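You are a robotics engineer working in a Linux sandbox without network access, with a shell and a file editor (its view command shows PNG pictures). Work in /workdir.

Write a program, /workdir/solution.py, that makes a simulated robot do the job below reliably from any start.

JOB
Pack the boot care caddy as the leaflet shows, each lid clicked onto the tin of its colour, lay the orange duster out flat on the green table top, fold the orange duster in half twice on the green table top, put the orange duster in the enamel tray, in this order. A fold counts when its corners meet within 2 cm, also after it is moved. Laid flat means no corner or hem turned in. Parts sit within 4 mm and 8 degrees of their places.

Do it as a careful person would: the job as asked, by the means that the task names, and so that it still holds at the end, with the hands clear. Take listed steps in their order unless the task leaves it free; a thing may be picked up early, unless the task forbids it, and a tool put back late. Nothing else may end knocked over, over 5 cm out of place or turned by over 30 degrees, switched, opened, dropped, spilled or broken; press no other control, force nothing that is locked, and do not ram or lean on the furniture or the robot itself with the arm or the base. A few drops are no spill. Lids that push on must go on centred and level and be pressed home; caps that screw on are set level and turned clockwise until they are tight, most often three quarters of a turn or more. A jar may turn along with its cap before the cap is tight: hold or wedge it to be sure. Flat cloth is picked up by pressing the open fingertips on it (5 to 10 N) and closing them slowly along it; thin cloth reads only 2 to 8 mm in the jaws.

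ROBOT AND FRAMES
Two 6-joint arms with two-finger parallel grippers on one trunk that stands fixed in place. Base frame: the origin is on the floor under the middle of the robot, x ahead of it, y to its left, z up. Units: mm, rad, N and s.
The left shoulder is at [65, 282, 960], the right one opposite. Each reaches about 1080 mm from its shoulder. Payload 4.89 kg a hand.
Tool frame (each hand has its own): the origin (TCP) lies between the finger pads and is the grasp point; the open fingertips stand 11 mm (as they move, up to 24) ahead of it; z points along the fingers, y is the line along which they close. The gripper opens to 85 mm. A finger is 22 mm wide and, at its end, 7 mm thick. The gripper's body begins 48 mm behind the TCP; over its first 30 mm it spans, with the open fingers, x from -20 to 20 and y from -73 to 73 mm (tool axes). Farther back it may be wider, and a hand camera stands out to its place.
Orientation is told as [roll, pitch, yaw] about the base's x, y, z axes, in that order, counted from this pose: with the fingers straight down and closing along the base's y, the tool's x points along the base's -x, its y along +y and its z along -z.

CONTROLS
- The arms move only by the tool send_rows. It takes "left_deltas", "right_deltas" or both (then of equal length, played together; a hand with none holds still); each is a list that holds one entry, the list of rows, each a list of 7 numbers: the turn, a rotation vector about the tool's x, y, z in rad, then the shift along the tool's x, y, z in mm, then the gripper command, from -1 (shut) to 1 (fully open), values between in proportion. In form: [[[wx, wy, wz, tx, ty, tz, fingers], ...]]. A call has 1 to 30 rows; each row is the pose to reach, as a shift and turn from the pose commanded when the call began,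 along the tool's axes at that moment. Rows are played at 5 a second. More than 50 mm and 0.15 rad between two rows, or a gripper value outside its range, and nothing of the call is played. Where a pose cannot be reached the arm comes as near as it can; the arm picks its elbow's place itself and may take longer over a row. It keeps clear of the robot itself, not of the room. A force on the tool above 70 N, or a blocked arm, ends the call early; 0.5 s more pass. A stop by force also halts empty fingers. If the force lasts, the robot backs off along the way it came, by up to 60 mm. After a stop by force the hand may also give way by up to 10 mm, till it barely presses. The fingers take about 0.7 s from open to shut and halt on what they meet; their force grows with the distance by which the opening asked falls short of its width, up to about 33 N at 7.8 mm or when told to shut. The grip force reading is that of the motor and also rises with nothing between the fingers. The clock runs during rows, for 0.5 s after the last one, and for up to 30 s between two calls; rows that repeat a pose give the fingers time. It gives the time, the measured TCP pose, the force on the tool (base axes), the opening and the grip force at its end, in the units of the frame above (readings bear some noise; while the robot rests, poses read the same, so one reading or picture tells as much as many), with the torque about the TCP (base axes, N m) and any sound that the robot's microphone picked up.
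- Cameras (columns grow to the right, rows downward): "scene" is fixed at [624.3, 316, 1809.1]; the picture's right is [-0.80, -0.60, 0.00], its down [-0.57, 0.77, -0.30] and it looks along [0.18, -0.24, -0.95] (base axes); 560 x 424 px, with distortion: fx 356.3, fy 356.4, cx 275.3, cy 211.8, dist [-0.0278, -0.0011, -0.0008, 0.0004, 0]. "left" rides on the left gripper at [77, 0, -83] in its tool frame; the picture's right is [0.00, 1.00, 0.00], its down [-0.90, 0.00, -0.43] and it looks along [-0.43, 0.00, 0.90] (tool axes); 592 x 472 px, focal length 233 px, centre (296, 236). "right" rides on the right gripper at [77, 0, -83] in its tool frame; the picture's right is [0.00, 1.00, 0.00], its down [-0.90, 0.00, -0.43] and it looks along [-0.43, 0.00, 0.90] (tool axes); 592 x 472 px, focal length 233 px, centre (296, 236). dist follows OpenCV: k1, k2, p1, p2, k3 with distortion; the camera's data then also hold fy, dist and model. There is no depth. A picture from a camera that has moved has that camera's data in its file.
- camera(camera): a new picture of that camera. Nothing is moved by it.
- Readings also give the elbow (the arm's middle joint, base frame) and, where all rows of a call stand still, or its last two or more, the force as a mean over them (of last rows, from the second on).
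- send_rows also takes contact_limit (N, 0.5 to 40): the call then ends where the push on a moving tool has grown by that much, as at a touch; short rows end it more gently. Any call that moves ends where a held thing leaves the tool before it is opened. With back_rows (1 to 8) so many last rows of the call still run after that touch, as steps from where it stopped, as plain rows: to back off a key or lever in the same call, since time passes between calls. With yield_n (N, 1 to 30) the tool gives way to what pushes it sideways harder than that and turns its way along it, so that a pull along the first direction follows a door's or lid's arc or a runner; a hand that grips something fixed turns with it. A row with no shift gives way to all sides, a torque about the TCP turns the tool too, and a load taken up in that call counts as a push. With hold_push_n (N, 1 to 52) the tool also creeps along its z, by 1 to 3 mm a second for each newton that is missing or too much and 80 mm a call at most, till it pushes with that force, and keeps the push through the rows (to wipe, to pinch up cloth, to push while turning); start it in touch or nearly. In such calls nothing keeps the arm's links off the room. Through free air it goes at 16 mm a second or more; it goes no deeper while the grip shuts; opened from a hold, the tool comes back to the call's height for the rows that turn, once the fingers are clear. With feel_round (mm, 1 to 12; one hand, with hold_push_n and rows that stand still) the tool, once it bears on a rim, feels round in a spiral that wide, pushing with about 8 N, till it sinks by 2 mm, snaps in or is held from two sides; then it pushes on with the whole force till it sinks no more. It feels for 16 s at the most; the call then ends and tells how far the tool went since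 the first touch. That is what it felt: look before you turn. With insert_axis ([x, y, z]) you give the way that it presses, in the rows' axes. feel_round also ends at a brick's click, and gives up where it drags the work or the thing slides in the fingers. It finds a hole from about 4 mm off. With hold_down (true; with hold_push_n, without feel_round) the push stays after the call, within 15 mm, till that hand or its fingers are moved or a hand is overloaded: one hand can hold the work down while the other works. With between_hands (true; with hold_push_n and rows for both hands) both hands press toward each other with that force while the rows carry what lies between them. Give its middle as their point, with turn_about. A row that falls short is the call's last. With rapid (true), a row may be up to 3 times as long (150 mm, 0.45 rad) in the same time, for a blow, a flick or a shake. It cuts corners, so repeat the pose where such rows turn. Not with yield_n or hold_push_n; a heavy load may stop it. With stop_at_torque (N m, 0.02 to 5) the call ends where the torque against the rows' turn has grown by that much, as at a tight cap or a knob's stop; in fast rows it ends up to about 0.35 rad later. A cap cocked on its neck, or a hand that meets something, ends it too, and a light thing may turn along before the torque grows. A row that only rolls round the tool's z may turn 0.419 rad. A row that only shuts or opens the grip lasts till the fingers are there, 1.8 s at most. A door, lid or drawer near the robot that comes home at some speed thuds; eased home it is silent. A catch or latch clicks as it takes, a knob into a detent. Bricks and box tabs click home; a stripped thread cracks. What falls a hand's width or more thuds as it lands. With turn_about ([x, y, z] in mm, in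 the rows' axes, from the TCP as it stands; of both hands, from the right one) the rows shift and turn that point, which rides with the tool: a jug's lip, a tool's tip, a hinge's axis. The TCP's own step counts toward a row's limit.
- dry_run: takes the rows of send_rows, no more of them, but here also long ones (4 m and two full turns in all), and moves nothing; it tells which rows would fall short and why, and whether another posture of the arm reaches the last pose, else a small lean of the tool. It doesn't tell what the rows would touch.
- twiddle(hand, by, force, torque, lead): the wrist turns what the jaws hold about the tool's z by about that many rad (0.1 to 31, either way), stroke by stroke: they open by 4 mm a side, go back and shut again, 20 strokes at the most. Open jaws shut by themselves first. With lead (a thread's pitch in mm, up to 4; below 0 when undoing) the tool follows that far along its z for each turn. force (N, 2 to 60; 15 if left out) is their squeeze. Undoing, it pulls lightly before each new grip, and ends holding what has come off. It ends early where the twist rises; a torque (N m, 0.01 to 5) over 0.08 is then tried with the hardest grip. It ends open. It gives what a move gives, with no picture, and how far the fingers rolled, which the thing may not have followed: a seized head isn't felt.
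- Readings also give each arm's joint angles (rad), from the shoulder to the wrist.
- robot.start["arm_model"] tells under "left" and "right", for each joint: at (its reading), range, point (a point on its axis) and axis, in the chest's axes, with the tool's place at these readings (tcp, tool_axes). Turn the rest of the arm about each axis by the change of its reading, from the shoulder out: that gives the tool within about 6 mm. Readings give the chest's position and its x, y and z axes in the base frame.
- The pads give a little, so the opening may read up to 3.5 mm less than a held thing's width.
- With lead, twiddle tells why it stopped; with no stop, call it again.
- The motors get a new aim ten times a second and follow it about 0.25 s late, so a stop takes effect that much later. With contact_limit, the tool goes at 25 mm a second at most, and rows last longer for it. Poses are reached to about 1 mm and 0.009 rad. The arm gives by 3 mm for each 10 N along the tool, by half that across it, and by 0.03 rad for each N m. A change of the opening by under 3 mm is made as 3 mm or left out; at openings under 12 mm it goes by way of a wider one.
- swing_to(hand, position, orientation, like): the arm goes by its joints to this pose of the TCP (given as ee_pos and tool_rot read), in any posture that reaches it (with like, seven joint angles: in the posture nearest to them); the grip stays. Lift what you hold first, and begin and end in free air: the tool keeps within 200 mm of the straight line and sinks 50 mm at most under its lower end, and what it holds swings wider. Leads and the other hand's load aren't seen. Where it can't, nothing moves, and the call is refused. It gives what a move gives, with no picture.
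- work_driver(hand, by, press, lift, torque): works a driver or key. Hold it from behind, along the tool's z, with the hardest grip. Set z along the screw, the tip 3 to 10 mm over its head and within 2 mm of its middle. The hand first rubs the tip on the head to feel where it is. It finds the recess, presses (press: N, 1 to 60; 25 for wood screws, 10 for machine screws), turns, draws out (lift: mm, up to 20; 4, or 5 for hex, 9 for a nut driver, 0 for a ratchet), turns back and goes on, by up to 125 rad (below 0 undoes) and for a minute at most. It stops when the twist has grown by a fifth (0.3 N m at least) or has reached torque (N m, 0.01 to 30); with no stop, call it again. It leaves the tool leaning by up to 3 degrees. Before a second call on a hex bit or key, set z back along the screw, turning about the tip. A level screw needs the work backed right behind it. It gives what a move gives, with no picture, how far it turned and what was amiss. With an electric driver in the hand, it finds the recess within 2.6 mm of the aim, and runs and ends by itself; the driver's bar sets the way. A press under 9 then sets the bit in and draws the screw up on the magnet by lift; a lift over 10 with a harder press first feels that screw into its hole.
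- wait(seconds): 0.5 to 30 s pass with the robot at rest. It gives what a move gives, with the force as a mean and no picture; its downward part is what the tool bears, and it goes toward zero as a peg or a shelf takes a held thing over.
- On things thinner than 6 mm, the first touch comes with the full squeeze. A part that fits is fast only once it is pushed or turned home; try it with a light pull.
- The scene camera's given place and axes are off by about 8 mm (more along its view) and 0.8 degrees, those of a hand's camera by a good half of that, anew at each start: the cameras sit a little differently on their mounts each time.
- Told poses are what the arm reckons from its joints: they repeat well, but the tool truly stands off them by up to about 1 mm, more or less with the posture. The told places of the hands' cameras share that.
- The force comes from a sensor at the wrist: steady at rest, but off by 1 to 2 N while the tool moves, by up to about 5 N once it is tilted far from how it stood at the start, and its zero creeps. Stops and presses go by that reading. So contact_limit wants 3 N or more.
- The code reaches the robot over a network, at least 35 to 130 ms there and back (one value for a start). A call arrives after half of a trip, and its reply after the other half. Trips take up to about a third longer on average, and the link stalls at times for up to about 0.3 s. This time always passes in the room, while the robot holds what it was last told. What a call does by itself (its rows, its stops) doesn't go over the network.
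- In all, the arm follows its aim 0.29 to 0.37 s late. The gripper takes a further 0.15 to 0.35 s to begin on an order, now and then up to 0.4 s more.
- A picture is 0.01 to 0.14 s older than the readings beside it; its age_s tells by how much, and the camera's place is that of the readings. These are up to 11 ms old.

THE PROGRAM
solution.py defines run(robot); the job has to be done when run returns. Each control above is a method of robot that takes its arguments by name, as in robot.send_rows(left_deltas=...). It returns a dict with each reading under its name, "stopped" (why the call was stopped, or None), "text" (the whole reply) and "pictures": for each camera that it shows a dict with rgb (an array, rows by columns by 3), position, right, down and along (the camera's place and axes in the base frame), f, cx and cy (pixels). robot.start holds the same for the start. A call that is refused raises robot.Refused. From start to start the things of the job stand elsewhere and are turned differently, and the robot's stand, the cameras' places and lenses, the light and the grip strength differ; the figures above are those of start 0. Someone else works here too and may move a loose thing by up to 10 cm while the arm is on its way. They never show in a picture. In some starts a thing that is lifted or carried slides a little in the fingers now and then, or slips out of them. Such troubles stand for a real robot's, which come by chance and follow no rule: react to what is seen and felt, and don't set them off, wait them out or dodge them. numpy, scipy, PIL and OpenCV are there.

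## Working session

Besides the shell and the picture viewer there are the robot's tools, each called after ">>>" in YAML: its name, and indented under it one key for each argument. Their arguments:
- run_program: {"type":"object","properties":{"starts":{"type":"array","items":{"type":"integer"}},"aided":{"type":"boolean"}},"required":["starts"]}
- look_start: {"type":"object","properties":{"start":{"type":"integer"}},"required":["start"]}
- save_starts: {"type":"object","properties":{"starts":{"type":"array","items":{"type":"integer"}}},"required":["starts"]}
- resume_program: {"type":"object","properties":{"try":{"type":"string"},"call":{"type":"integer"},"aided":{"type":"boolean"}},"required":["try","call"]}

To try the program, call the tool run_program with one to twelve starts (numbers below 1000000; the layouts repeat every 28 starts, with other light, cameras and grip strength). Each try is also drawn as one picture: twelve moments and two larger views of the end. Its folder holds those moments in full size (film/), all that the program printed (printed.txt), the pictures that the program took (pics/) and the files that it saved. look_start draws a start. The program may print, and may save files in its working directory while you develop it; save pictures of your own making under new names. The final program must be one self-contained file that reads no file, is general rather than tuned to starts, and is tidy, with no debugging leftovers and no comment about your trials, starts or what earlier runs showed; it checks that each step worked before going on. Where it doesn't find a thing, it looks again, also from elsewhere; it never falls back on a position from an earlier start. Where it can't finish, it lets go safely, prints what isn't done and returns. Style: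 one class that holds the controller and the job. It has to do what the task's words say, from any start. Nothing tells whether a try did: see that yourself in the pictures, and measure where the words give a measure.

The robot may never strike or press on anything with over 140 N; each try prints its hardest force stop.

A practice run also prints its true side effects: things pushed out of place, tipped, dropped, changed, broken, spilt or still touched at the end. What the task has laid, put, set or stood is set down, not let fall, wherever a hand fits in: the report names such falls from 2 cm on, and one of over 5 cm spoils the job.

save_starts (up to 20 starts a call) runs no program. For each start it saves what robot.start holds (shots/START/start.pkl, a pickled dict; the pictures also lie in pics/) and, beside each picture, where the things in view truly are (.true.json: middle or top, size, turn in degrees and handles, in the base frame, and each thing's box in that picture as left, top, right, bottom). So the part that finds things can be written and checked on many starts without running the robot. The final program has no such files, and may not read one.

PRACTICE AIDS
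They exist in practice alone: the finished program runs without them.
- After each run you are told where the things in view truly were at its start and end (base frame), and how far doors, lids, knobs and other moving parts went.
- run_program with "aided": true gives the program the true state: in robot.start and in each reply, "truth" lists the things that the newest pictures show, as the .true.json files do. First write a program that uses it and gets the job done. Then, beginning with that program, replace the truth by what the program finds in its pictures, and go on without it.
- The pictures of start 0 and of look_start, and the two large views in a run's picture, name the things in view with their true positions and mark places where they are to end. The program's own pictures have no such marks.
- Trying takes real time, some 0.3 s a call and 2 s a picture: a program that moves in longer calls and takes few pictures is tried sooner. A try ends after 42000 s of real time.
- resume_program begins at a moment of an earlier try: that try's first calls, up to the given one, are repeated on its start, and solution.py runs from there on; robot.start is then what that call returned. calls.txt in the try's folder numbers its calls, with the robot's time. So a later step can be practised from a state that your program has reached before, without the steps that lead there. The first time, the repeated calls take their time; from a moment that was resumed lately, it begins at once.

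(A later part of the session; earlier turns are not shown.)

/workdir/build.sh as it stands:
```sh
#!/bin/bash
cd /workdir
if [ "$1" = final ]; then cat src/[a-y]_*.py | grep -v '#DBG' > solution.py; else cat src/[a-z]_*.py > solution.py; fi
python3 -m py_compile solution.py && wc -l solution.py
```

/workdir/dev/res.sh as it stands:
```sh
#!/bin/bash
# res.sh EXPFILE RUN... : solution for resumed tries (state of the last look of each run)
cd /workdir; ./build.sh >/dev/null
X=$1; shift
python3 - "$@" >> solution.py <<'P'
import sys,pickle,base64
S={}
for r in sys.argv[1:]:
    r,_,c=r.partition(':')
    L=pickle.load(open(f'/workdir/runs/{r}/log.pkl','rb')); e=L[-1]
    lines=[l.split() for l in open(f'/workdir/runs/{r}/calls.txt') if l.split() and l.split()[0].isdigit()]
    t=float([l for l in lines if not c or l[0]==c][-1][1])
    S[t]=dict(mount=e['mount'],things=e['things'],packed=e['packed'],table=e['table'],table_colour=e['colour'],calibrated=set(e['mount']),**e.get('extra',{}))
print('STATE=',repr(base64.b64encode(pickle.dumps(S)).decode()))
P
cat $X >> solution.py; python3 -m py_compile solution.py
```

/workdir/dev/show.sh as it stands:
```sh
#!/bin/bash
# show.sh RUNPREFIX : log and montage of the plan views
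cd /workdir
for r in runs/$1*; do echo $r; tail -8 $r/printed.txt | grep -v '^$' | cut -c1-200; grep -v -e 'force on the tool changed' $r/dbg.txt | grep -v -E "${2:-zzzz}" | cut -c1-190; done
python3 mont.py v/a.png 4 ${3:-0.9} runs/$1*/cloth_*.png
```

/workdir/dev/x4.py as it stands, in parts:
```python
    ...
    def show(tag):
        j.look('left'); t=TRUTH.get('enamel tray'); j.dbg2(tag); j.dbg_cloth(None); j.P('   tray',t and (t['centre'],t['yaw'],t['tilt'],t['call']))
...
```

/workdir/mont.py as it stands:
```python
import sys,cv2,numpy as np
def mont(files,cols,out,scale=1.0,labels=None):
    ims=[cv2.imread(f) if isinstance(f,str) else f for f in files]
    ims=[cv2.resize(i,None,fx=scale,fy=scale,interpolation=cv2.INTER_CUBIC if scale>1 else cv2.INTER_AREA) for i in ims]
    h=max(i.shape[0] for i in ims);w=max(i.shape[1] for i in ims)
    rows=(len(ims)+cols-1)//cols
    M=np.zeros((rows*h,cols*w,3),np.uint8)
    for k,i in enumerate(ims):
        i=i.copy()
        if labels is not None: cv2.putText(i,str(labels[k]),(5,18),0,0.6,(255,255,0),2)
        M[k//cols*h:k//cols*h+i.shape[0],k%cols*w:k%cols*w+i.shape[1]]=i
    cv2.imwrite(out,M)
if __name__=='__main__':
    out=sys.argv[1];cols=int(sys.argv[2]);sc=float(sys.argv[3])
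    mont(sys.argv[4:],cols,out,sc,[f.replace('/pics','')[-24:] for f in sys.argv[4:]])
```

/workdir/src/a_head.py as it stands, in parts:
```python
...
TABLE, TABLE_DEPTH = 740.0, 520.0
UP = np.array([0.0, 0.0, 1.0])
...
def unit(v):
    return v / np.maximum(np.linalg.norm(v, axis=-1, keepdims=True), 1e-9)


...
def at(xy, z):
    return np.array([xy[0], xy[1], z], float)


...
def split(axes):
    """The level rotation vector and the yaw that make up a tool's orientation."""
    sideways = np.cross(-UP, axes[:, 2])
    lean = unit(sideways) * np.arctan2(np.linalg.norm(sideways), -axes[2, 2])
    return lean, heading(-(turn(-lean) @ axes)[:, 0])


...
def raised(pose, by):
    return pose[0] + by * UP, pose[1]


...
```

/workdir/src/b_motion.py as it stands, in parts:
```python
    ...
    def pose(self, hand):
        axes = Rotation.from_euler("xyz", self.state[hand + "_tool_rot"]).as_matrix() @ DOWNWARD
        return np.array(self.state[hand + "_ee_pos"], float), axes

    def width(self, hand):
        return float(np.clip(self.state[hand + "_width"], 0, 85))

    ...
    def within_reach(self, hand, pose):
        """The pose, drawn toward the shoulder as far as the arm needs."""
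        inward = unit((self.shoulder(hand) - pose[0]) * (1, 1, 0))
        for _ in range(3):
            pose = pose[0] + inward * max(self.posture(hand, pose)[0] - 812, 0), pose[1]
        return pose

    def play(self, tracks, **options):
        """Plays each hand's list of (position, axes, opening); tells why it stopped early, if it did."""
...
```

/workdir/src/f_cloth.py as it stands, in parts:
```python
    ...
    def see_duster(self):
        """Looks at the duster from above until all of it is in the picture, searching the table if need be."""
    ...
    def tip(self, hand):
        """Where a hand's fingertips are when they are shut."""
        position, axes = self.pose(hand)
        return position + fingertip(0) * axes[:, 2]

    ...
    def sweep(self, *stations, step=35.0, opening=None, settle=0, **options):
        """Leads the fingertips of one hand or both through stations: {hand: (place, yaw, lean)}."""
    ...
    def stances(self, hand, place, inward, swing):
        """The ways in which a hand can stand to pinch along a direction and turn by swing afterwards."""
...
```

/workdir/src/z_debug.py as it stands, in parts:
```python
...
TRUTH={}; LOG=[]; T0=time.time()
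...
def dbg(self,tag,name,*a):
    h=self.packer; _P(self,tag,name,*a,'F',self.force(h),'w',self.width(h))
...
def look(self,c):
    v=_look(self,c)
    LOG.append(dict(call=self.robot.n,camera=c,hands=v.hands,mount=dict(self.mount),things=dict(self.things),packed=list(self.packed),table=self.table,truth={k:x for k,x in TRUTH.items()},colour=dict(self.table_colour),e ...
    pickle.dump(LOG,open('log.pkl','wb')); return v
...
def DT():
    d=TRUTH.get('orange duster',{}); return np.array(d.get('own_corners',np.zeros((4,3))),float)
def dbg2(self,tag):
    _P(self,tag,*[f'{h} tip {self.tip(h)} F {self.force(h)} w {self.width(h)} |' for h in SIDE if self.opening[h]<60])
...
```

>>> resume_program:
  try: "008_start126"
  call: 174
  aided: true

```text
start 126: the program ran to its end; ended at 463 s after 80 calls; force stops 0; side effects: bc cloth is still touched; picture: runs/020_start126/film.png
truly, at the start (base frame, mm): boot care caddy middle [928.0, 141.0, 753.0], turned 104.0 degrees; black polish tin middle [721.0, 298.0, 757.0], turned 11.0 degrees; red polish tin middle [651.0, 220.0, 757.0], turned -103.0 degrees; green polish tin middle [751.0, 393.0, 757.0], turned -97.0 degrees; black shoe brush middle [749.0, 178.0, 757.0], turned -101.0 degrees; yellow shoe brush middle [862.0, 367.0, 757.0], turned -79.0 degrees; leather oil bottle middle [796.0, 82.0, 777.0], turned 53.0 degrees; black tin lid middle [649.0, 427.0, 746.0], turned -14.0 degrees; red tin lid middle [637.0, 298.0, 746.0], turned -176.0 degrees; green tin lid middle [675.0, 57.0, 746.0], turned -166.0 degrees; orange duster middle [956.0, -359.0, 762.0], its own corners [[1018.0, -285.0, 744.0], [1033.0, -343.0, 749.0], [842.0, -368.0, 741.0], [925.0, -268.0, 747.0]],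 26% lying open; green table top top [850.0, -260.0, 740.0], turned -90.0 degrees; tray top [745.0, -221.0, 744.0], turned -105.0 degrees; enamel tray middle [745.0, -221.0, 752.0], turned -105.0 degrees
truly, at the end (base frame, mm): boot care caddy middle [980.0, 133.0, 753.0], turned 90.0 degrees; black polish tin middle [957.0, 42.0, 769.0], turned -20.0 degrees; red polish tin middle [958.0, 108.0, 769.0], turned -132.0 degrees; green polish tin middle [958.0, 177.0, 769.0], turned -128.0 degrees; black shoe brush middle [1014.0, 70.0, 769.0], turned 90.0 degrees; yellow shoe brush middle [1015.0, 196.0, 769.0], turned -90.0 degrees; leather oil bottle middle [958.0, 237.0, 789.0], turned -2.0 degrees; black tin lid middle [957.0, 42.0, 783.0], turned -55.0 degrees; red tin lid middle [958.0, 108.0, 783.0], turned 142.0 degrees; green tin lid middle [958.0, 177.0, 783.0], turned -179.0 degrees; orange duster middle [766.0, 63.0, 759.0], its own corners [[829.0, -87.0, 743.0], [848.0, 169.0, 743.0], [647.0, 215.0, 741.0], [652.0, -16.0, 828.0]], 77% lying open; green table top top [850.0, -260.0, 740.0], turned -90.0 degrees; tray top [745.0, -221.0, 744.0], turned -105.0 degrees; enamel tray middle [745.0, -221.0, 752.0], turned -105.0 degrees
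Traceback (most recent call last):
  File "solution.py", line 1590, in run
    experiment(j)
    ~~~~~~~~~~^^^
  File "solution.py", line 1604, in experiment
    j.relay(hem)
    ~~~~~~~^^^^^
  File "solution.py", line 1446, in relay
    self.lay_hem()
    ~~~~~~~~~~~~^^
  File "solution.py", line 1420, in lay_hem
    self.lay(centre + toward(facing) * (hang - SHEET / 2), facing, hang,
    ~~~~~~~~^^^^^^^^^^^^^^^^^^^^^^^^^^^^^^^^^^^^^^^^^^^^^^^^^^^^^^^^^^^^
  File "solution.py", line 1335, in lay
    self.carry(station(middle, 100, 0), step=20)
    ~~~~~~~~~~^^^^^^^^^^^^^^^^^^^^^^^^^^^^^^^^^^
  File "solution.py", line 1315, in carry
    self.check_grip()
    ~~~~~~~~~~~~~~~^^
  File "solution.py", line 1292, in check_grip
    raise RuntimeError("the duster is not in the fingers")
RuntimeError: the duster is not in the fingers
```

```bash
cd /workdir && dev/show.sh 020 'TRAY|caddy|hang' 0.9 | tail -60
```

```text
runs/020_start126
    ~~~~~~~~~~^^^^^^^^^^^^^^^^^^^^^^^^^^^^^^^^^^
  File "solution.py", line 1315, in carry
    self.check_grip()
    ~~~~~~~~~~~~~~~^^
  File "solution.py", line 1292, in check_grip
    raise RuntimeError("the duster is not in the fingers")
RuntimeError: the duster is not in the fingers
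  8 t=288 r=21 site 111.2387520703293 [728  20] -2.5444437451708134e-14 -18.0
 10 t=296 r=34 pushed
 17 t=307 r=47 site 17.152010893940368 [756  56] -2.5444437451708134e-14 14.0
 20 t=314 r=56 CLOTH area 24161 centre [ 938.4 -362.4] cut False open 0.26 top 814.0 [[1018, -285, 744], [1033, -343, 749], [842, -368, 741], [925, -268, 747]] @ 20
 20 t=314 r=56 stance {'right': (-18, 0)} 0
 24 t=321 r=75 pressed right tip [ 916.2 -300.   742.3] F [-1.8  1.2  8.5] w 40.5 |
 25 t=324 r=91 pinched right tip [ 911.4 -316.8  744.6] F [2.  4.8 7.2] w 4.1 |
 27 t=329 r=118 site 23.471352055568875 [832 -32] -60.000000000000036 26.698729810778218
 31 t=340 r=182 CLOTH None open 0.13 top 1160.0 [[713, 294, 902], [624, 290, 846], [556, 327, 986], [629, 344, 1136]] @ 31
 32 t=346 r=212 laid right tip [832.1 -34.8 753.4] F [0.6 0.1 1.2] w 4.1 |
 34 t=349 r=227 CLOTH area 21081 centre [783.4  56.8] cut True open 0.26 top 782.0 [[824, 133, 741], [696, 152, 742], [717, 57, 767], [838, -21, 752]] @ 34
 34 t=349 r=227 stance {'left': (51, 0)} 1
 38 t=356 r=269 pressed left tip [723.5 132.6 739.7] F [-0.2  0.   6.4] w 40.8 | right tip [831.9 -34.3 754. ] F [0.8 0.6 0.3] w 4.1 |
 39 t=359 r=289 pinched left tip [738.  120.5 741.4] F [-1.   1.   8.5] w 3.2 | right tip [831.8 -34.3 754. ] F [0.7 0.5 0.3] w 4.1 |
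 42 t=365 r=326 CLOTH None open 0.21 top 1055.0 [[538, -40, 818], [494, 55, 1004], [476, -11, 1006], [584, -107, 1023]] @ 42
 43 t=369 r=353 laid left tip [793.3 171.5 751.8] F [0.1 0.1 0. ] w 3.2 | right tip [865.5   2.  752.8] F [-0.2 -0.2  1.1] w 4.1 |
 47 t=377 r=389 CLOTH area 36611 centre [789.8  52.8] cut True open 0.42 top 793.0 [[661, -14, 741], [776, 184, 741], [782, 112, 760], [883, 32, 759]] @ 47
 47 t=377 r=389 stance {'right': (121, 0)} 2
 51 t=385 r=429 pressed left tip [793.2 171.5 751.8] F [ 0.3 -0.4  0.4] w 3.2 | right tip [690.1  -2.9 738.8] F [-0.8 -0.5  6.9] w 40.5 |
 52 t=388 r=446 pinched left tip [793.2 171.5 751.8] F [ 0.3 -0.6  0.2] w 3.2 | right tip [707.    7.6 740.3] F [-1.8 -0.8  7.7] w 3.2 |
 55 t=397 r=498 taut left tip [ 535.4  173.  1043.2] F [ 0.4 -2.3  0.2] w 3.2 | right tip [ 535.6  -60.7 1042.6] F [0.3 2.7 0.1] w 3.2 |
 56 t=397 r=499 CLOTH None open 0.09 top 1066.0 [[534, -48, 1032], [530, 156, 1024], [515, 220, 809], [558, -55, 787]] @ 56
 57 t=402 r=525 laid left tip [868.5 168.9 750.9] F [ 0.3 -1.7  0.1] w 3.2 | right tip [870.6 -61.9 754.4] F [ 0.   0.7 -0.3] w 2.7 |
 62 t=414 r=547 CLOTH area 76898 centre [770.8  75.6] cut False open 0.88 top 756.0 [[858, -73, 743], [867, 185, 744], [661, 238, 741], [622, -50, 744]] @ 62
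 62 t=414 r=547 square [[619.0, -52.0], [888.0, -88.0], [927.0, 204.0], [658.0, 241.0]] sides [294.9 271.6 294.9 271.6] area 0.854 miss [ 6.   4.9 16.1  6.3]
 62 t=414 r=547 hem [622.6 -51.9] [888.1 -84.7] 268 2 42
 62 t=414 r=547 hem [888.1 -84.7] [909.1 205.5] 291 13 32
 62 t=414 r=547 hem [909.1 205.5] [662.7 238.5] 249 2 62
 62 t=414 r=547 hem [662.7 238.5] [622.6 -51.9] 293 4 17
 62 t=414 r=547 stance {'left': (-143, 0), 'right': (129, 0)} 4
 67 t=429 r=566 pressed left tip [681.7 212.4 738.9] F [-1.1 -1.3  7.1] w 40.8 | right tip [647.5 -31.7 738.7] F [-0.6  0.2  6.2] w 40.5 |
 68 t=432 r=580 pinched left tip [693.9 196.8 740.9] F [-0.8  1.   6.3] w 0.8 | right tip [662.8 -19.3 740.4] F [-1.7  0.   7.1] w 3.2 |
 73 t=444 r=599 CLOTH area 76698 centre [770.9  76.1] cut False open 0.88 top 756.0 [[857, -72, 743], [867, 185, 743], [662, 237, 741], [624, -46, 741]] @ 73
 73 t=444 r=599 square [[618.0, -53.0], [887.0, -89.0], [926.0, 204.0], [658.0, 241.0]] sides [296.6 270.6 296.6 270.6] area 0.852 miss [10.6  5.9 16.   8.1]
 73 t=444 r=599 hem [627.4 -49.5] [886.2 -84.8] 261 5 54
 73 t=444 r=599 hem [886.2 -84.8] [907.4 206.3] 292 14 33
 73 t=444 r=599 hem [907.4 206.3] [662.6 237. ] 247 2 66
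 73 t=444 r=599 hem [662.6 237. ] [627.4 -49.5] 289 7 28
 73 t=444 r=600 stance {'left': (-141, 0), 'right': (128, 0)} 4
 78 t=458 r=618 pressed left tip [683. 212. 739.] F [-0.3 -0.5  6.1] w 40.5 | right tip [652.5 -29.8 738.7] F [ 0.1 -0.2  4.9] w 40.5 |
 79 t=461 r=632 pinched left tip [694.8 197.7 740.5] F [-0.5  1.   6.9] w 1.6 | right tip [668.1 -17.4 740.4] F [-0.3 -1.9  6.4] w 3.2 |
```

View /workdir/v/a.png

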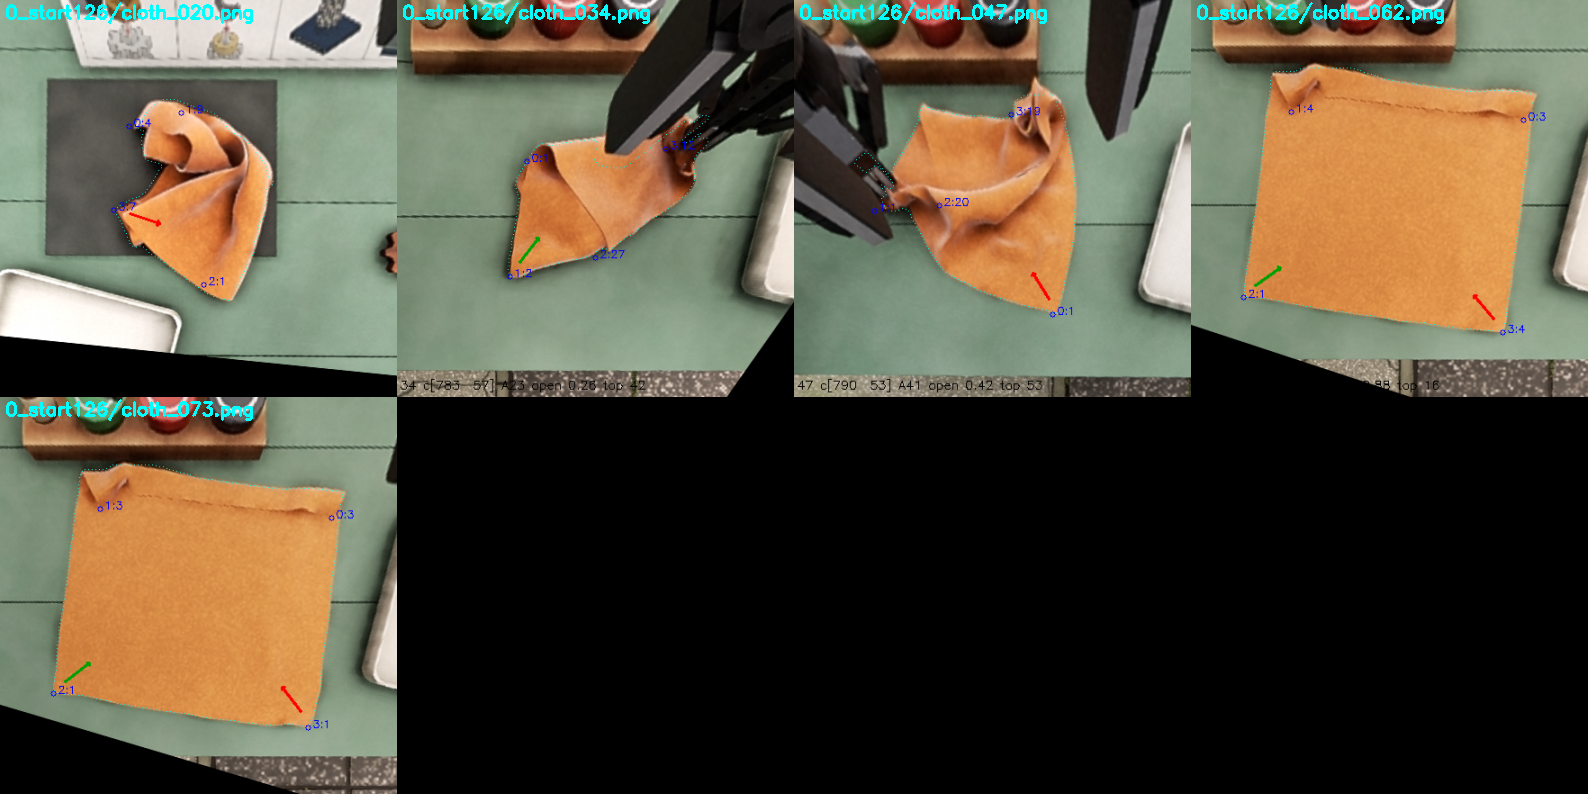

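```bash
cd /workdir && ls runs/020_start126/pics | grep png | tr '\n' ' '; python3 - <<'P'
import cv2,glob,numpy as np
fs=sorted(glob.glob('runs/020_start126/pics/*_left.png'))+sorted(glob.glob('runs/020_start126/pics/*_right.png'))
print(fs)
P
```

```text
209_scene.png 211_right.png 214_left.png 216_left.png 222_left.png 224_left.png 226_left.png 230_right.png 242_scene.png 245_left.png 254_scene.png 259_right.png 269_scene.png 275_left.png 288_left.png ['runs/020_start126/pics/214_left.png', 'runs/020_start126/pics/216_left.png', 'runs/020_start126/pics/222_left.png', 'runs/020_start126/pics/224_left.png', 'runs/020_start126/pics/226_left.png', 'runs/020_start126/pics/245_left.png', 'runs/020_start126/pics/275_left.png', 'runs/020_start126/pics/288_left.png', 'runs/020_start126/pics/211_right.png', 'runs/020_start126/pics/230_right.png', 'runs/020_start126/pics/259_right.png']
```

View /workdir/runs/020_start126/film.png

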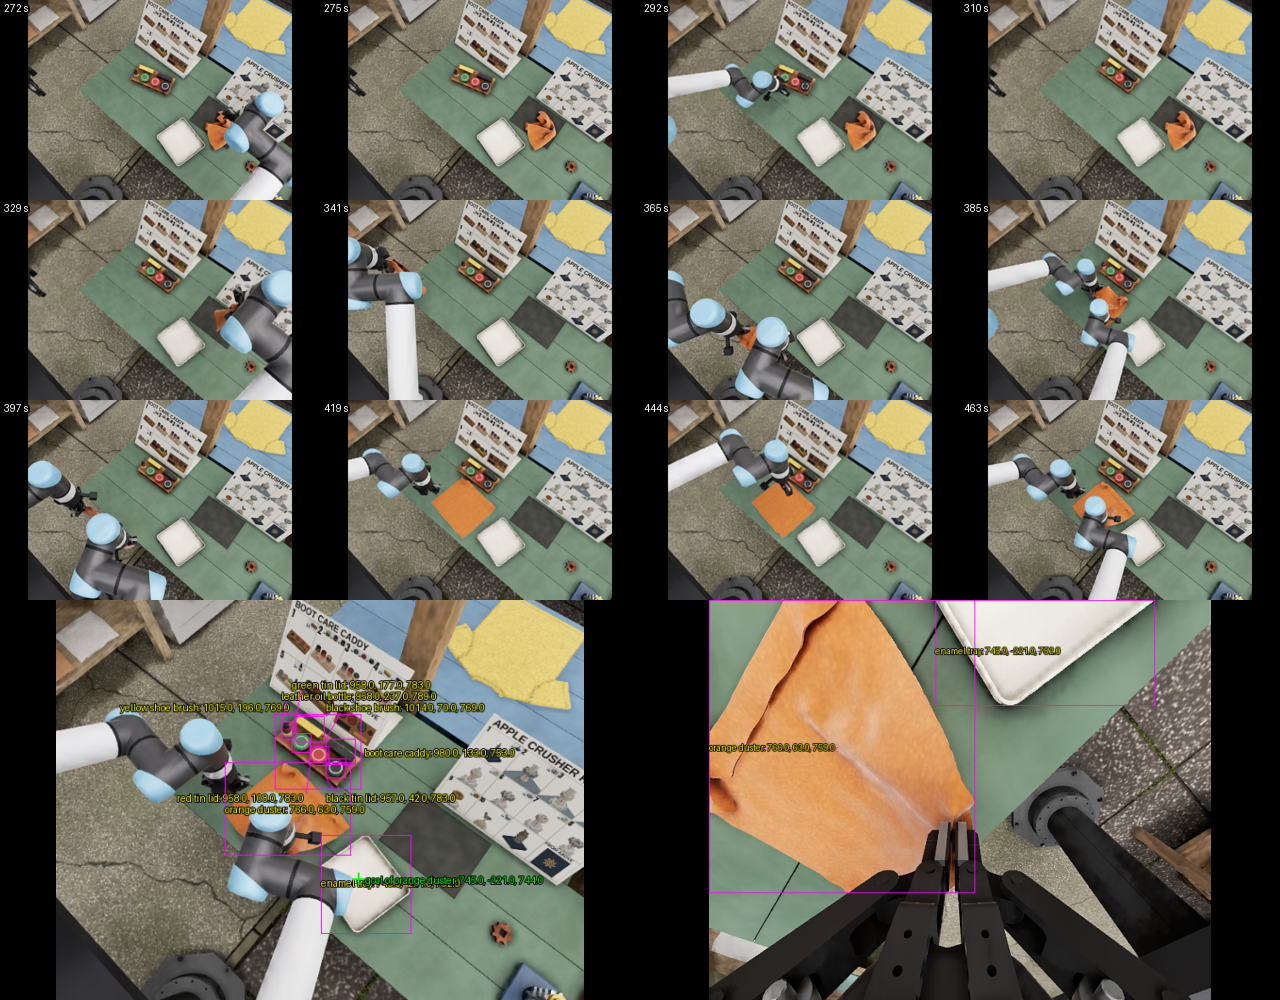

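```bash
cd /workdir && ls runs/020_start126/film; python3 - <<'P'
import cv2,glob,numpy as np
a=cv2.imread('runs/020_start126/pics/259_right.png'); b=cv2.imread('runs/020_start126/pics/245_left.png'); c=cv2.imread('runs/020_start126/pics/275_left.png')
ims=[cv2.resize(x[40:340,130:480],None,fx=1.6,fy=1.6,interpolation=cv2.INTER_CUBIC) for x in (a,b,c)]
cv2.imwrite('v/a.png',np.hstack(ims))
P
sed -n '225,245p' runs/020_start126/calls.txt | cut -c1-120
```

```text
00_272s.png
01_275s.png
02_292s.png
03_310s.png
04_329s.png
05_341s.png
06_365s.png
07_385s.png
08_397s.png
09_419s.png
10_444s.png
11_463s.png
225 384.9 s send_rows
226 388.0 s send_rows
227 389.7 s send_rows
228 395.1 s send_rows
229 396.8 s send_rows
230 396.9 s camera
231 401.6 s send_rows
232 403.1 s send_rows
233 404.7 s send_rows
234 408.8 s send_rows
235 413.9 s send_rows
236 414.0 s camera
237 418.9 s send_rows
238 424.4 s send_rows
239 426.1 s send_rows
240 427.4 s send_rows
241 428.8 s send_rows
242 431.9 s send_rows
243 433.4 s send_rows
244 435.0 s send_rows
245 439.3 s send_rows
```

View /workdir/v/a.png

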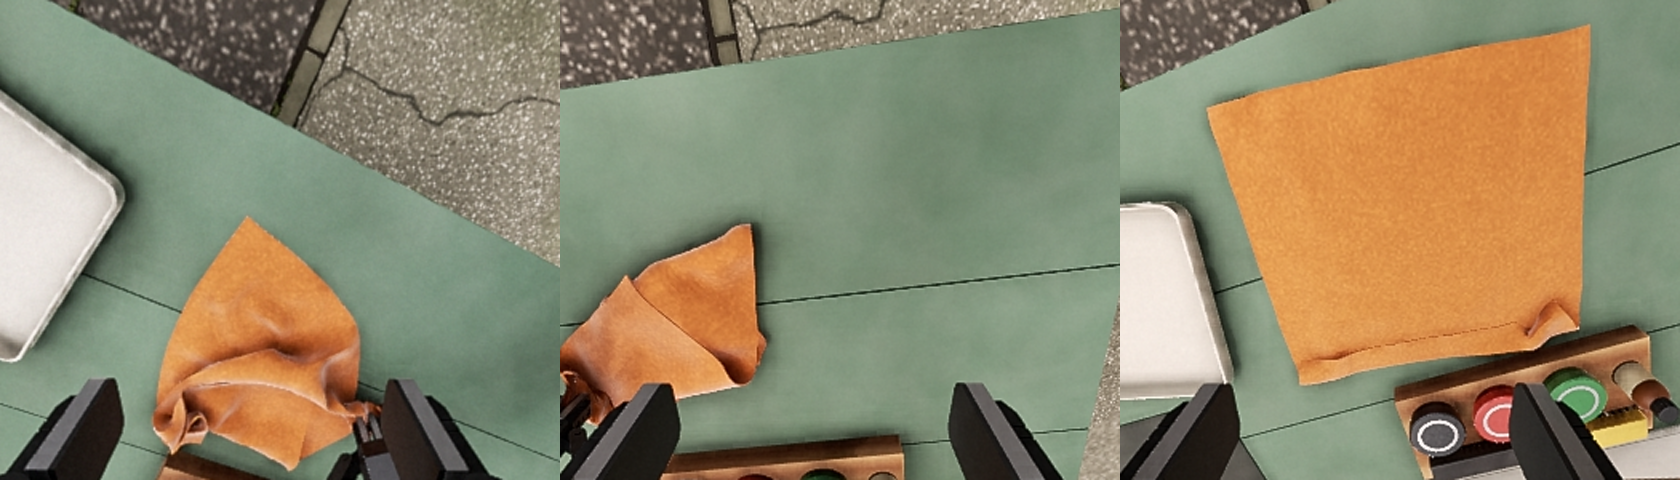

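```bash
cd /workdir && cat > dev/lab.py <<'P'
Z3=np.zeros(3)
def snap(j,tag,hands=('left',),save=True):
    for h in hands:
        v=j.look(h)
        if save: cv2.imwrite(f'near_{j.robot.n:03}.png',cv2.putText(np.ascontiguousarray(np.asarray(v.lens['rgb'])[:400,96:496,::-1]),tag,(3,392),0,.5,(0,255,255),1))
    d=TRUTH['orange duster']; j.P('SNAP',tag,'open',d['lies_open'],'top',d['top_z']-740,(DT()-(0,0,740)).astype(int).tolist(),'@',d['call'])
def stroke(j,moves,force=4,step=10,opening=0,rise=60):
    ways={h:j.stances(h,at((np.add(a,b))/2,TABLE),unit(np.subtract(b,a)),0)[0] for h,(a,b) in moves.items()}
    def st(k,z): return {h:(at(moves[h][k],TABLE+z),w.yaw,split(w.pose[1])[0]) for h,w in ways.items()}
    if any(np.linalg.norm(j.tip(h)[:2]-moves[h][0])>60 for h in moves):
        for h in sorted(moves,key=lambda h:np.linalg.norm(j.tip(h)[:2]-moves[h][0])): j.sweep({h:st(0,110)[h]},step=45,opening=opening)
    j.sweep(st(0,22),settle=1,opening=opening)
    j.sweep(st(0,-2),contact_limit=4)
    j.play({h:[(*j.pose(h),opening)]*3 for h in moves},hold_push_n=force)
    n=int(max(np.linalg.norm(np.subtract(b,a)) for a,b in moves.values())/step)+1
    j.play({h:[(j.pose(h)[0]+at(np.subtract(b,a),0)*min(k,n)/n,j.pose(h)[1],opening) for k in range(1,n+3)] for h,(a,b) in moves.items()},hold_push_n=force)
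    j.dbg2('stroked')
    j.play({h:[(*j.within_reach(h,raised(j.pose(h),r)),opening) for r in (15,rise/2+10,rise,rise)] for h in moves})
def diag(k):
    C=DT()[:,:2]; return C[k],unit(unit(C[(k+1)%4]-C[k])+unit(C[k-1]-C[k]))
P
cat dev/lab.py > dev/x7.py; cat >> dev/x7.py <<'P'
def experiment(j):
    j.see_duster()
    (a,ua),(b,ub)=diag(2),diag(3)
    stroke(j,{'left':(a+25*ua,np.array([597,225])+25*unit(np.array([1,-1.]))),'right':(b+25*ub,np.array([597,-70])+25*unit(np.array([1,1.])))})
    snap(j,'dragged',('left','right'))
    j.see_duster()
    C=DT()[:,:2]
    stroke(j,{'left':(C[1]+(10,0),C[1]+(70,15)),'right':(C[0]+(9,10),C[0]+(72,5))})
    snap(j,'stroked',('left','right'))
    j.see_duster()
P
dev/res.sh dev/x7.py 020_start126:236 && echo ok
```

```text
ok
```

>>> resume_program:
  try: "020_start126"
  call: 236
  aided: true

```text
start 126: the program ran to its end; ended at 462 s after 28 calls; force stops 0; side effects: none; picture: runs/021_start126/film.png
truly, at the start (base frame, mm): boot care caddy middle [928.0, 141.0, 753.0], turned 104.0 degrees; black polish tin middle [721.0, 298.0, 757.0], turned 11.0 degrees; red polish tin middle [651.0, 220.0, 757.0], turned -103.0 degrees; green polish tin middle [751.0, 393.0, 757.0], turned -97.0 degrees; black shoe brush middle [749.0, 178.0, 757.0], turned -101.0 degrees; yellow shoe brush middle [862.0, 367.0, 757.0], turned -79.0 degrees; leather oil bottle middle [796.0, 82.0, 777.0], turned 53.0 degrees; black tin lid middle [649.0, 427.0, 746.0], turned -14.0 degrees; red tin lid middle [637.0, 298.0, 746.0], turned -176.0 degrees; green tin lid middle [675.0, 57.0, 746.0], turned -166.0 degrees; orange duster middle [956.0, -359.0, 762.0], its own corners [[1018.0, -285.0, 744.0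], [1033.0, -343.0, 749.0], [842.0, -368.0, 741.0], [925.0, -268.0, 747.0]], 26% lying open; green table top top [850.0, -260.0, 740.0], turned -90.0 degrees; tray top [745.0, -221.0, 744.0], turned -105.0 degrees; enamel tray middle [745.0, -221.0, 752.0], turned -105.0 degrees
truly, at the end (base frame, mm): boot care caddy middle [980.0, 133.0, 753.0], turned 90.0 degrees; black polish tin middle [957.0, 42.0, 769.0], turned -20.0 degrees; red polish tin middle [958.0, 108.0, 769.0], turned -132.0 degrees; green polish tin middle [958.0, 177.0, 769.0], turned -128.0 degrees; black shoe brush middle [1014.0, 70.0, 769.0], turned 90.0 degrees; yellow shoe brush middle [1015.0, 196.0, 769.0], turned -90.0 degrees; leather oil bottle middle [958.0, 237.0, 789.0], turned -2.0 degrees; black tin lid middle [957.0, 42.0, 783.0], turned -55.0 degrees; red tin lid middle [958.0, 108.0, 783.0], turned 142.0 degrees; green tin lid middle [958.0, 177.0, 783.0], turned -179.0 degrees; orange duster middle [802.0, 81.0, 742.0], its own corners [[897.0, -64.0, 744.0], [868.0, 199.0, 742.0], [658.0, 227.0, 741.0], [662.0, -63.0, 741.0]], 88% lying open; green table top top [850.0, -260.0, 740.0], turned -90.0 degrees; tray top [745.0, -221.0, 744.0], turned -105.0 degrees; enamel tray middle [745.0, -221.0, 752.0], turned -105.0 degrees
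```

```bash
cd /workdir; cat > dev/show.sh <<'E'
#!/bin/bash
# show.sh RUNPREFIX : log and montage of the plan views
cd /workdir
for r in runs/$1*; do echo $r; tail -4 $r/printed.txt | grep -v '^$' | cut -c1-200; grep -v -e 'force on the tool changed' $r/dbg.txt | grep -v -E "${2:-zzzz}" | cut -c1-190; done
python3 mont.py v/a.png ${4:-4} ${3:-0.9} $(ls runs/$1*/cloth_*.png runs/$1*/near_*.png 2>/dev/null | sed -E 's/(.*)\/([a-z]+)_([0-9]+)\.png/\1 \3 &/' | sort | cut -d' ' -f3)
E
dev/show.sh 021 'TRAY|caddy|hang' 0.9 | tail -60
```

```text
runs/021_start126
  2 t=415 r=523 CLOTH area 77224 centre [770.8  75.6] cut False open 0.88 top 756.0 [[858, -73, 743], [867, 185, 744], [661, 238, 741], [622, -50, 744]] @ 2
  8 t=429 r=555 stroked left tip [614.8 207.  740.5] F [0.7 0.2 4.4] w 0.0 | right tip [614.4 -52.3 740.3] F [1.5 1.8 4.2] w 0.0 |
 11 t=431 r=561 SNAP dragged open 0.87 top 16.0 [[834, -61, 3], [811, 196, 3], [600, 227, 1], [596, -68, 1]] @ 11
 14 t=437 r=569 CLOTH area 75154 centre [731.7  72.4] cut True open 0.87 top 756.0 [[834, -61, 743], [811, 196, 743], [600, 227, 741], [596, -68, 741]] @ 14
 16 t=439 r=571 CLOTH area 77364 centre [728.5  75.2] cut False open 0.87 top 756.0 [[834, -61, 743], [811, 196, 743], [600, 227, 741], [596, -68, 741]] @ 16
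 22 t=452 r=609 stroked left tip [881.3 209.8 741.3] F [-0.4 -1.2  3.4] w 0.0 | right tip [906.4 -55.4 741.1] F [-1.1  1.4  5.3] w 0.0 |
 25 t=454 r=615 SNAP stroked open 0.88 top 16.0 [[897, -64, 4], [868, 199, 2], [658, 227, 1], [662, -63, 1]] @ 25
 28 t=462 r=625 CLOTH area 75645 centre [788.9  80.9] cut False open 0.88 top 756.0 [[897, -64, 744], [868, 199, 742], [658, 227, 741], [662, -63, 741]] @ 28
```

View /workdir/v/a.png

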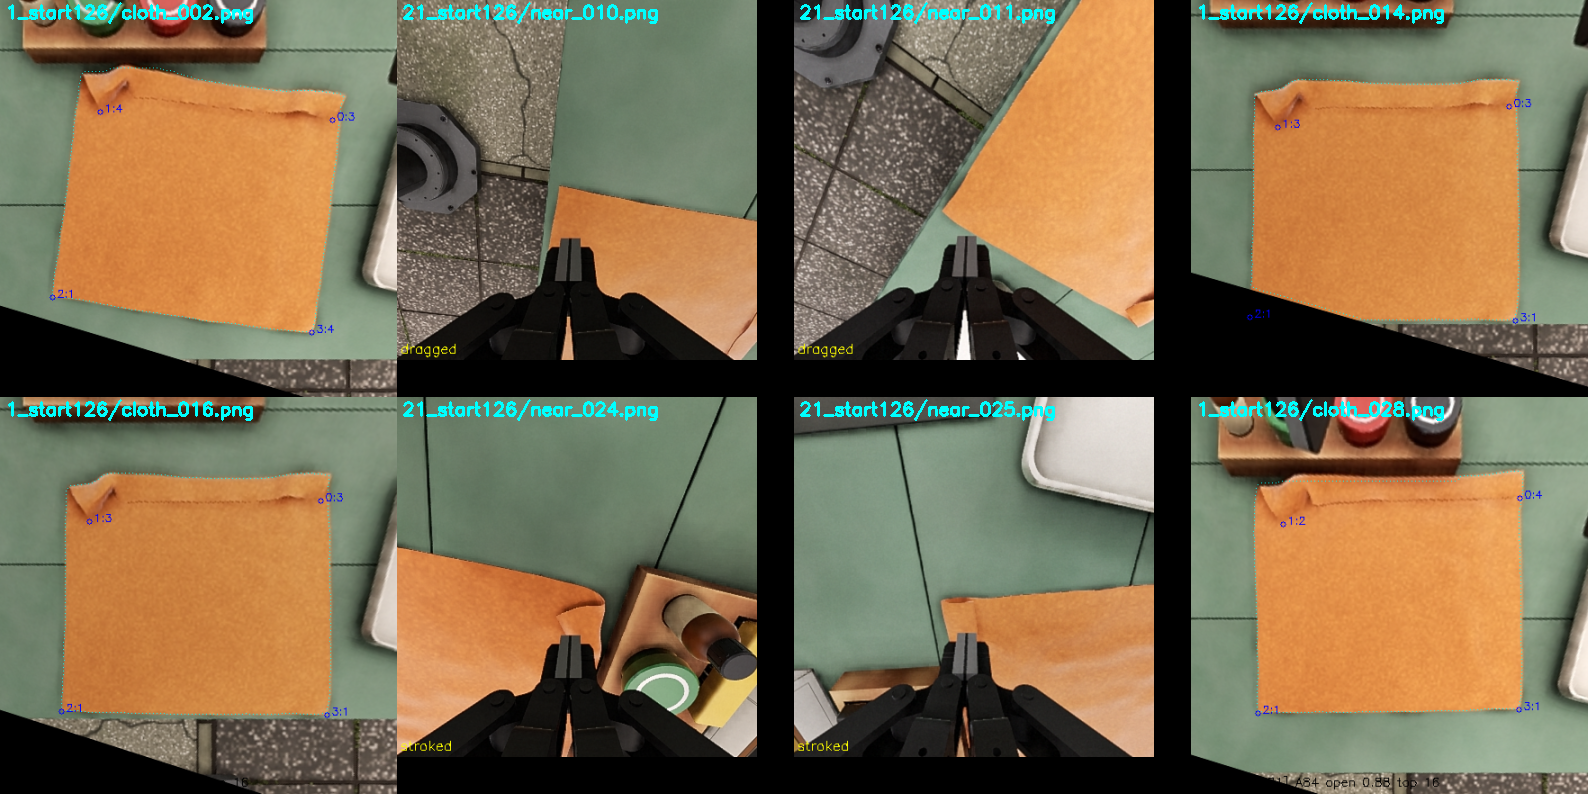

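```bash
cd /workdir && cat >> dev/lab.py <<'P'
def trial(j,spots,opening,offset,force=7,mode=0.5,step=4.0,lift=0):
    """spots {hand:(tip,inward)}; mode .5 inner fixed, 0 symmetric, -.5 outer fixed"""
    mid={h:at(t+(offset+opening/2)*u,TABLE) for h,(t,u) in spots.items()}
    ways={h:j.stances(h,mid[h],spots[h][1],0)[0] for h in spots}
    def st(z): return {h:(mid[h]+z*UP,w.yaw,split(w.pose[1])[0]) for h,w in ways.items()}
    if any(np.linalg.norm(j.tip(h)[:2]-mid[h][:2])>60 for h in spots):
        for h in sorted(spots,key=lambda h:np.linalg.norm(j.tip(h)-mid[h])): j.sweep({h:st(110)[h]},step=45,opening=opening)
    j.sweep(st(18),settle=2,opening=opening)
    j.sweep(st(-3),contact_limit=5)
    j.play({h:[(*j.pose(h),opening)]*4 for h in spots},hold_push_n=force)
    W=[*np.arange(opening,2.5,-step)[1:],0,0,0]
    j.play({h:[(j.pose(h)[0]+at(u,0)*(opening-w)*mode,j.pose(h)[1],w) for w in W] for h,(t,u) in spots.items()},hold_push_n=force)
    w1={h:j.width(h) for h in spots}
    j.play({h:[(*raised(j.pose(h),z),0) for z in (8,16,16)] for h in spots})
    j.P('TRIAL',opening,offset,force,mode,step,w1,{h:j.width(h) for h in spots})
    snap(j,f'held {opening} {offset} {force} {mode}',('left',))
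    j.play({h:[(*raised(j.pose(h),-z),0) for z in (8,16,16)] for h in spots})
    W=[*np.arange(13,opening+8,8),opening+8,opening+8]
    j.play({h:[(j.pose(h)[0]-at(u,0)*w/2,j.pose(h)[1],w) for w in W] for h,(t,u) in spots.items()},hold_push_n=4)
    j.play({h:[(*raised(j.pose(h),z),opening+8) for z in (15,40,40)] for h in spots})
    snap(j,'let go',('left',),False)
P
cat dev/lab.py > dev/x7.py; cat >> dev/x7.py <<'P'
def experiment(j):
    j.see_duster()
    for a in [(40,12,4),(40,12,10),(40,12,7,0),(48,12),(40,20),(56,14),(48,18),(45,-3,7,-.5),(32,12),(40,12,7,.5,2.)]:
        trial(j,{'left':diag(2),'right':diag(3)},*a)
    j.see_duster()
P
dev/res.sh dev/x7.py 020_start126:236 && echo ok
```

```text
ok
```

>>> resume_program:
  try: "020_start126"
  call: 236
  aided: true

```text
start 126: the program ran to its end; ended at 587 s after 111 calls; force stops 0; side effects: none; picture: runs/022_start126/film.png
truly, at the start (base frame, mm): boot care caddy middle [928.0, 141.0, 753.0], turned 104.0 degrees; black polish tin middle [721.0, 298.0, 757.0], turned 11.0 degrees; red polish tin middle [651.0, 220.0, 757.0], turned -103.0 degrees; green polish tin middle [751.0, 393.0, 757.0], turned -97.0 degrees; black shoe brush middle [749.0, 178.0, 757.0], turned -101.0 degrees; yellow shoe brush middle [862.0, 367.0, 757.0], turned -79.0 degrees; leather oil bottle middle [796.0, 82.0, 777.0], turned 53.0 degrees; black tin lid middle [649.0, 427.0, 746.0], turned -14.0 degrees; red tin lid middle [637.0, 298.0, 746.0], turned -176.0 degrees; green tin lid middle [675.0, 57.0, 746.0], turned -166.0 degrees; orange duster middle [956.0, -359.0, 762.0], its own corners [[1018.0, -285.0, 744.0], [1033.0, -343.0, 749.0], [842.0, -368.0, 741.0], [925.0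, -268.0, 747.0]], 26% lying open; green table top top [850.0, -260.0, 740.0], turned -90.0 degrees; tray top [745.0, -221.0, 744.0], turned -105.0 degrees; enamel tray middle [745.0, -221.0, 752.0], turned -105.0 degrees
truly, at the end (base frame, mm): boot care caddy middle [980.0, 133.0, 753.0], turned 90.0 degrees; black polish tin middle [957.0, 42.0, 769.0], turned -20.0 degrees; red polish tin middle [958.0, 108.0, 769.0], turned -132.0 degrees; green polish tin middle [958.0, 177.0, 769.0], turned -128.0 degrees; black shoe brush middle [1014.0, 70.0, 769.0], turned 90.0 degrees; yellow shoe brush middle [1015.0, 196.0, 769.0], turned -90.0 degrees; leather oil bottle middle [958.0, 237.0, 789.0], turned -2.0 degrees; black tin lid middle [957.0, 42.0, 783.0], turned -55.0 degrees; red tin lid middle [958.0, 108.0, 783.0], turned 142.0 degrees; green tin lid middle [958.0, 177.0, 783.0], turned -179.0 degrees; orange duster middle [713.0, 119.0, 741.0], its own corners [[762.0, -45.0, 745.0], [812.0, 210.0, 743.0], [624.0, 307.0, 745.0], [565.0, 34.0, 701.0]], 85% lying open; green table top top [850.0, -260.0, 740.0], turned -90.0 degrees; tray top [745.0, -221.0, 744.0], turned -105.0 degrees; enamel tray middle [745.0, -221.0, 752.0], turned -105.0 degrees
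```

```bash
cd /workdir && dev/show.sh 022 'TRAY|caddy|hang' 0.8 | tail -60
```

```text
runs/022_start126
  2 t=415 r=2 CLOTH area 77115 centre [770.8  75.6] cut False open 0.88 top 756.0 [[858, -73, 743], [867, 185, 744], [661, 238, 741], [622, -50, 744]] @ 2
  9 t=431 r=39 TRIAL 40 12 4 0.5 4.0 {'left': 2.4, 'right': 2.4} {'left': 2.4, 'right': 2.4}
 10 t=431 r=40 SNAP held 40 12 4 0.5 open 0.83 top 27.0 [[856, -72, 3], [864, 185, 3], [688, 195, 5], [644, -34, 1]] @ 10
 14 t=436 r=57 SNAP let go open 0.88 top 15.0 [[853, -75, 3], [862, 182, 3], [664, 228, 2], [615, -56, 1]] @ 14
 19 t=445 r=90 TRIAL 40 12 10 0.5 4.0 {'left': 1.6, 'right': 3.5} {'left': 1.6, 'right': 3.2}
 20 t=445 r=91 SNAP held 40 12 10 0.5 open 0.82 top 24.0 [[852, -75, 3], [860, 181, 3], [677, 203, 2], [649, -27, 1]] @ 20
 24 t=449 r=112 SNAP let go open 0.89 top 15.0 [[851, -76, 3], [860, 181, 3], [655, 239, 3], [612, -54, 1]] @ 24
 29 t=465 r=181 TRIAL 40 12 7 0 4.0 {'left': 0.0, 'right': 2.7} {'left': 0.0, 'right': 2.4}
 30 t=465 r=182 SNAP held 40 12 7 0 open 0.85 top 22.0 [[835, -87, 3], [848, 169, 3], [657, 226, 8], [624, -36, 5]] @ 30
 34 t=470 r=203 SNAP let go open 0.88 top 15.0 [[832, -93, 3], [848, 166, 3], [646, 226, 3], [596, -57, 1]] @ 34
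 39 t=479 r=239 TRIAL 48 12 7 0.5 4.0 {'left': 2.4, 'right': 2.4} {'left': 2.4, 'right': 2.4}
 40 t=479 r=240 SNAP held 48 12 7 0.5 open 0.8 top 34.0 [[831, -93, 3], [846, 166, 3], [668, 180, 2], [636, -31, 1]] @ 40
 44 t=484 r=259 SNAP let go open 0.87 top 15.0 [[831, -93, 3], [847, 166, 3], [646, 220, 3], [599, -56, 6]] @ 44
 49 t=493 r=292 TRIAL 40 20 7 0.5 4.0 {'left': 2.7, 'right': 2.7} {'left': 2.4, 'right': 2.4}
 50 t=493 r=293 SNAP held 40 20 7 0.5 open 0.8 top 32.0 [[830, -92, 3], [846, 166, 3], [661, 183, 1], [635, -32, 1]] @ 50
 54 t=498 r=313 SNAP let go open 0.88 top 15.0 [[830, -92, 3], [847, 166, 3], [646, 228, 3], [598, -59, 6]] @ 54
 59 t=507 r=353 TRIAL 56 14 7 0.5 4.0 {'left': 2.4, 'right': 2.7} {'left': 2.7, 'right': 2.7}
 60 t=507 r=354 SNAP held 56 14 7 0.5 open 0.77 top 40.0 [[829, -90, 3], [844, 168, 3], [671, 186, 14], [643, -25, 1]] @ 60
 64 t=512 r=380 SNAP let go open 0.86 top 15.0 [[830, -89, 3], [844, 169, 3], [649, 224, 3], [603, -53, 5]] @ 64
 69 t=522 r=426 TRIAL 48 18 7 0.5 4.0 {'left': 2.4, 'right': 2.7} {'left': 2.4, 'right': 2.4}
 70 t=522 r=427 SNAP held 48 18 7 0.5 open 0.77 top 36.0 [[829, -89, 3], [844, 169, 3], [678, 190, 15], [644, -24, 1]] @ 70
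 74 t=527 r=449 SNAP let go open 0.85 top 18.0 [[830, -89, 3], [844, 169, 3], [650, 225, 8], [611, -49, 3]] @ 74
 79 t=537 r=488 TRIAL 45 -3 7 -0.5 4.0 {'left': 6.5, 'right': 4.9} {'left': 5.9, 'right': 4.9}
 80 t=537 r=489 SNAP held 45 -3 7 -0.5 open 0.83 top 25.0 [[804, -88, 5], [817, 172, 3], [641, 217, 25], [601, -35, 24]] @ 80
 84 t=542 r=515 SNAP let go open 0.77 top 54.0 [[791, -85, 5], [805, 173, 3], [624, 235, 46], [590, -37, 22]] @ 84
 89 t=550 r=556 TRIAL 32 12 7 0.5 4.0 {'left': 0.0, 'right': 1.9} {'left': 0.0, 'right': 1.6}
 90 t=550 r=557 SNAP held 32 12 7 0.5 open 0.83 top 21.0 [[769, -76, 5], [825, 177, 3], [643, 271, 12], [568, 10, -3]] @ 90
 94 t=555 r=577 SNAP let go open 0.85 top 15.0 [[762, -60, 5], [819, 192, 3], [634, 294, 11], [558, 33, -23]] @ 94
101 t=573 r=638 TRIAL 40 12 7 0.5 2.0 {'left': 0.0, 'right': 1.9} {'left': 0.0, 'right': 1.9}
102 t=573 r=639 SNAP held 40 12 7 0.5 open 0.84 top 24.0 [[761, -57, 5], [816, 196, 3], [632, 293, 8], [564, 33, 2]] @ 102
106 t=578 r=666 SNAP let go open 0.85 top 15.0 [[762, -45, 5], [812, 210, 3], [624, 307, 5], [564, 34, -38]] @ 106
109 t=585 r=677 CLOTH area 65673 centre [718.6 118. ] cut True open 0.85 top 755.0 [[762, -45, 745], [812, 210, 743], [624, 307, 745], [565, 34, 701]] @ 109
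111 t=587 r=681 CLOTH area 72838 centre [708.3 125.7] cut False open 0.85 top 755.0 [[762, -45, 745], [812, 210, 743], [624, 307, 745], [565, 34, 701]] @ 111
```

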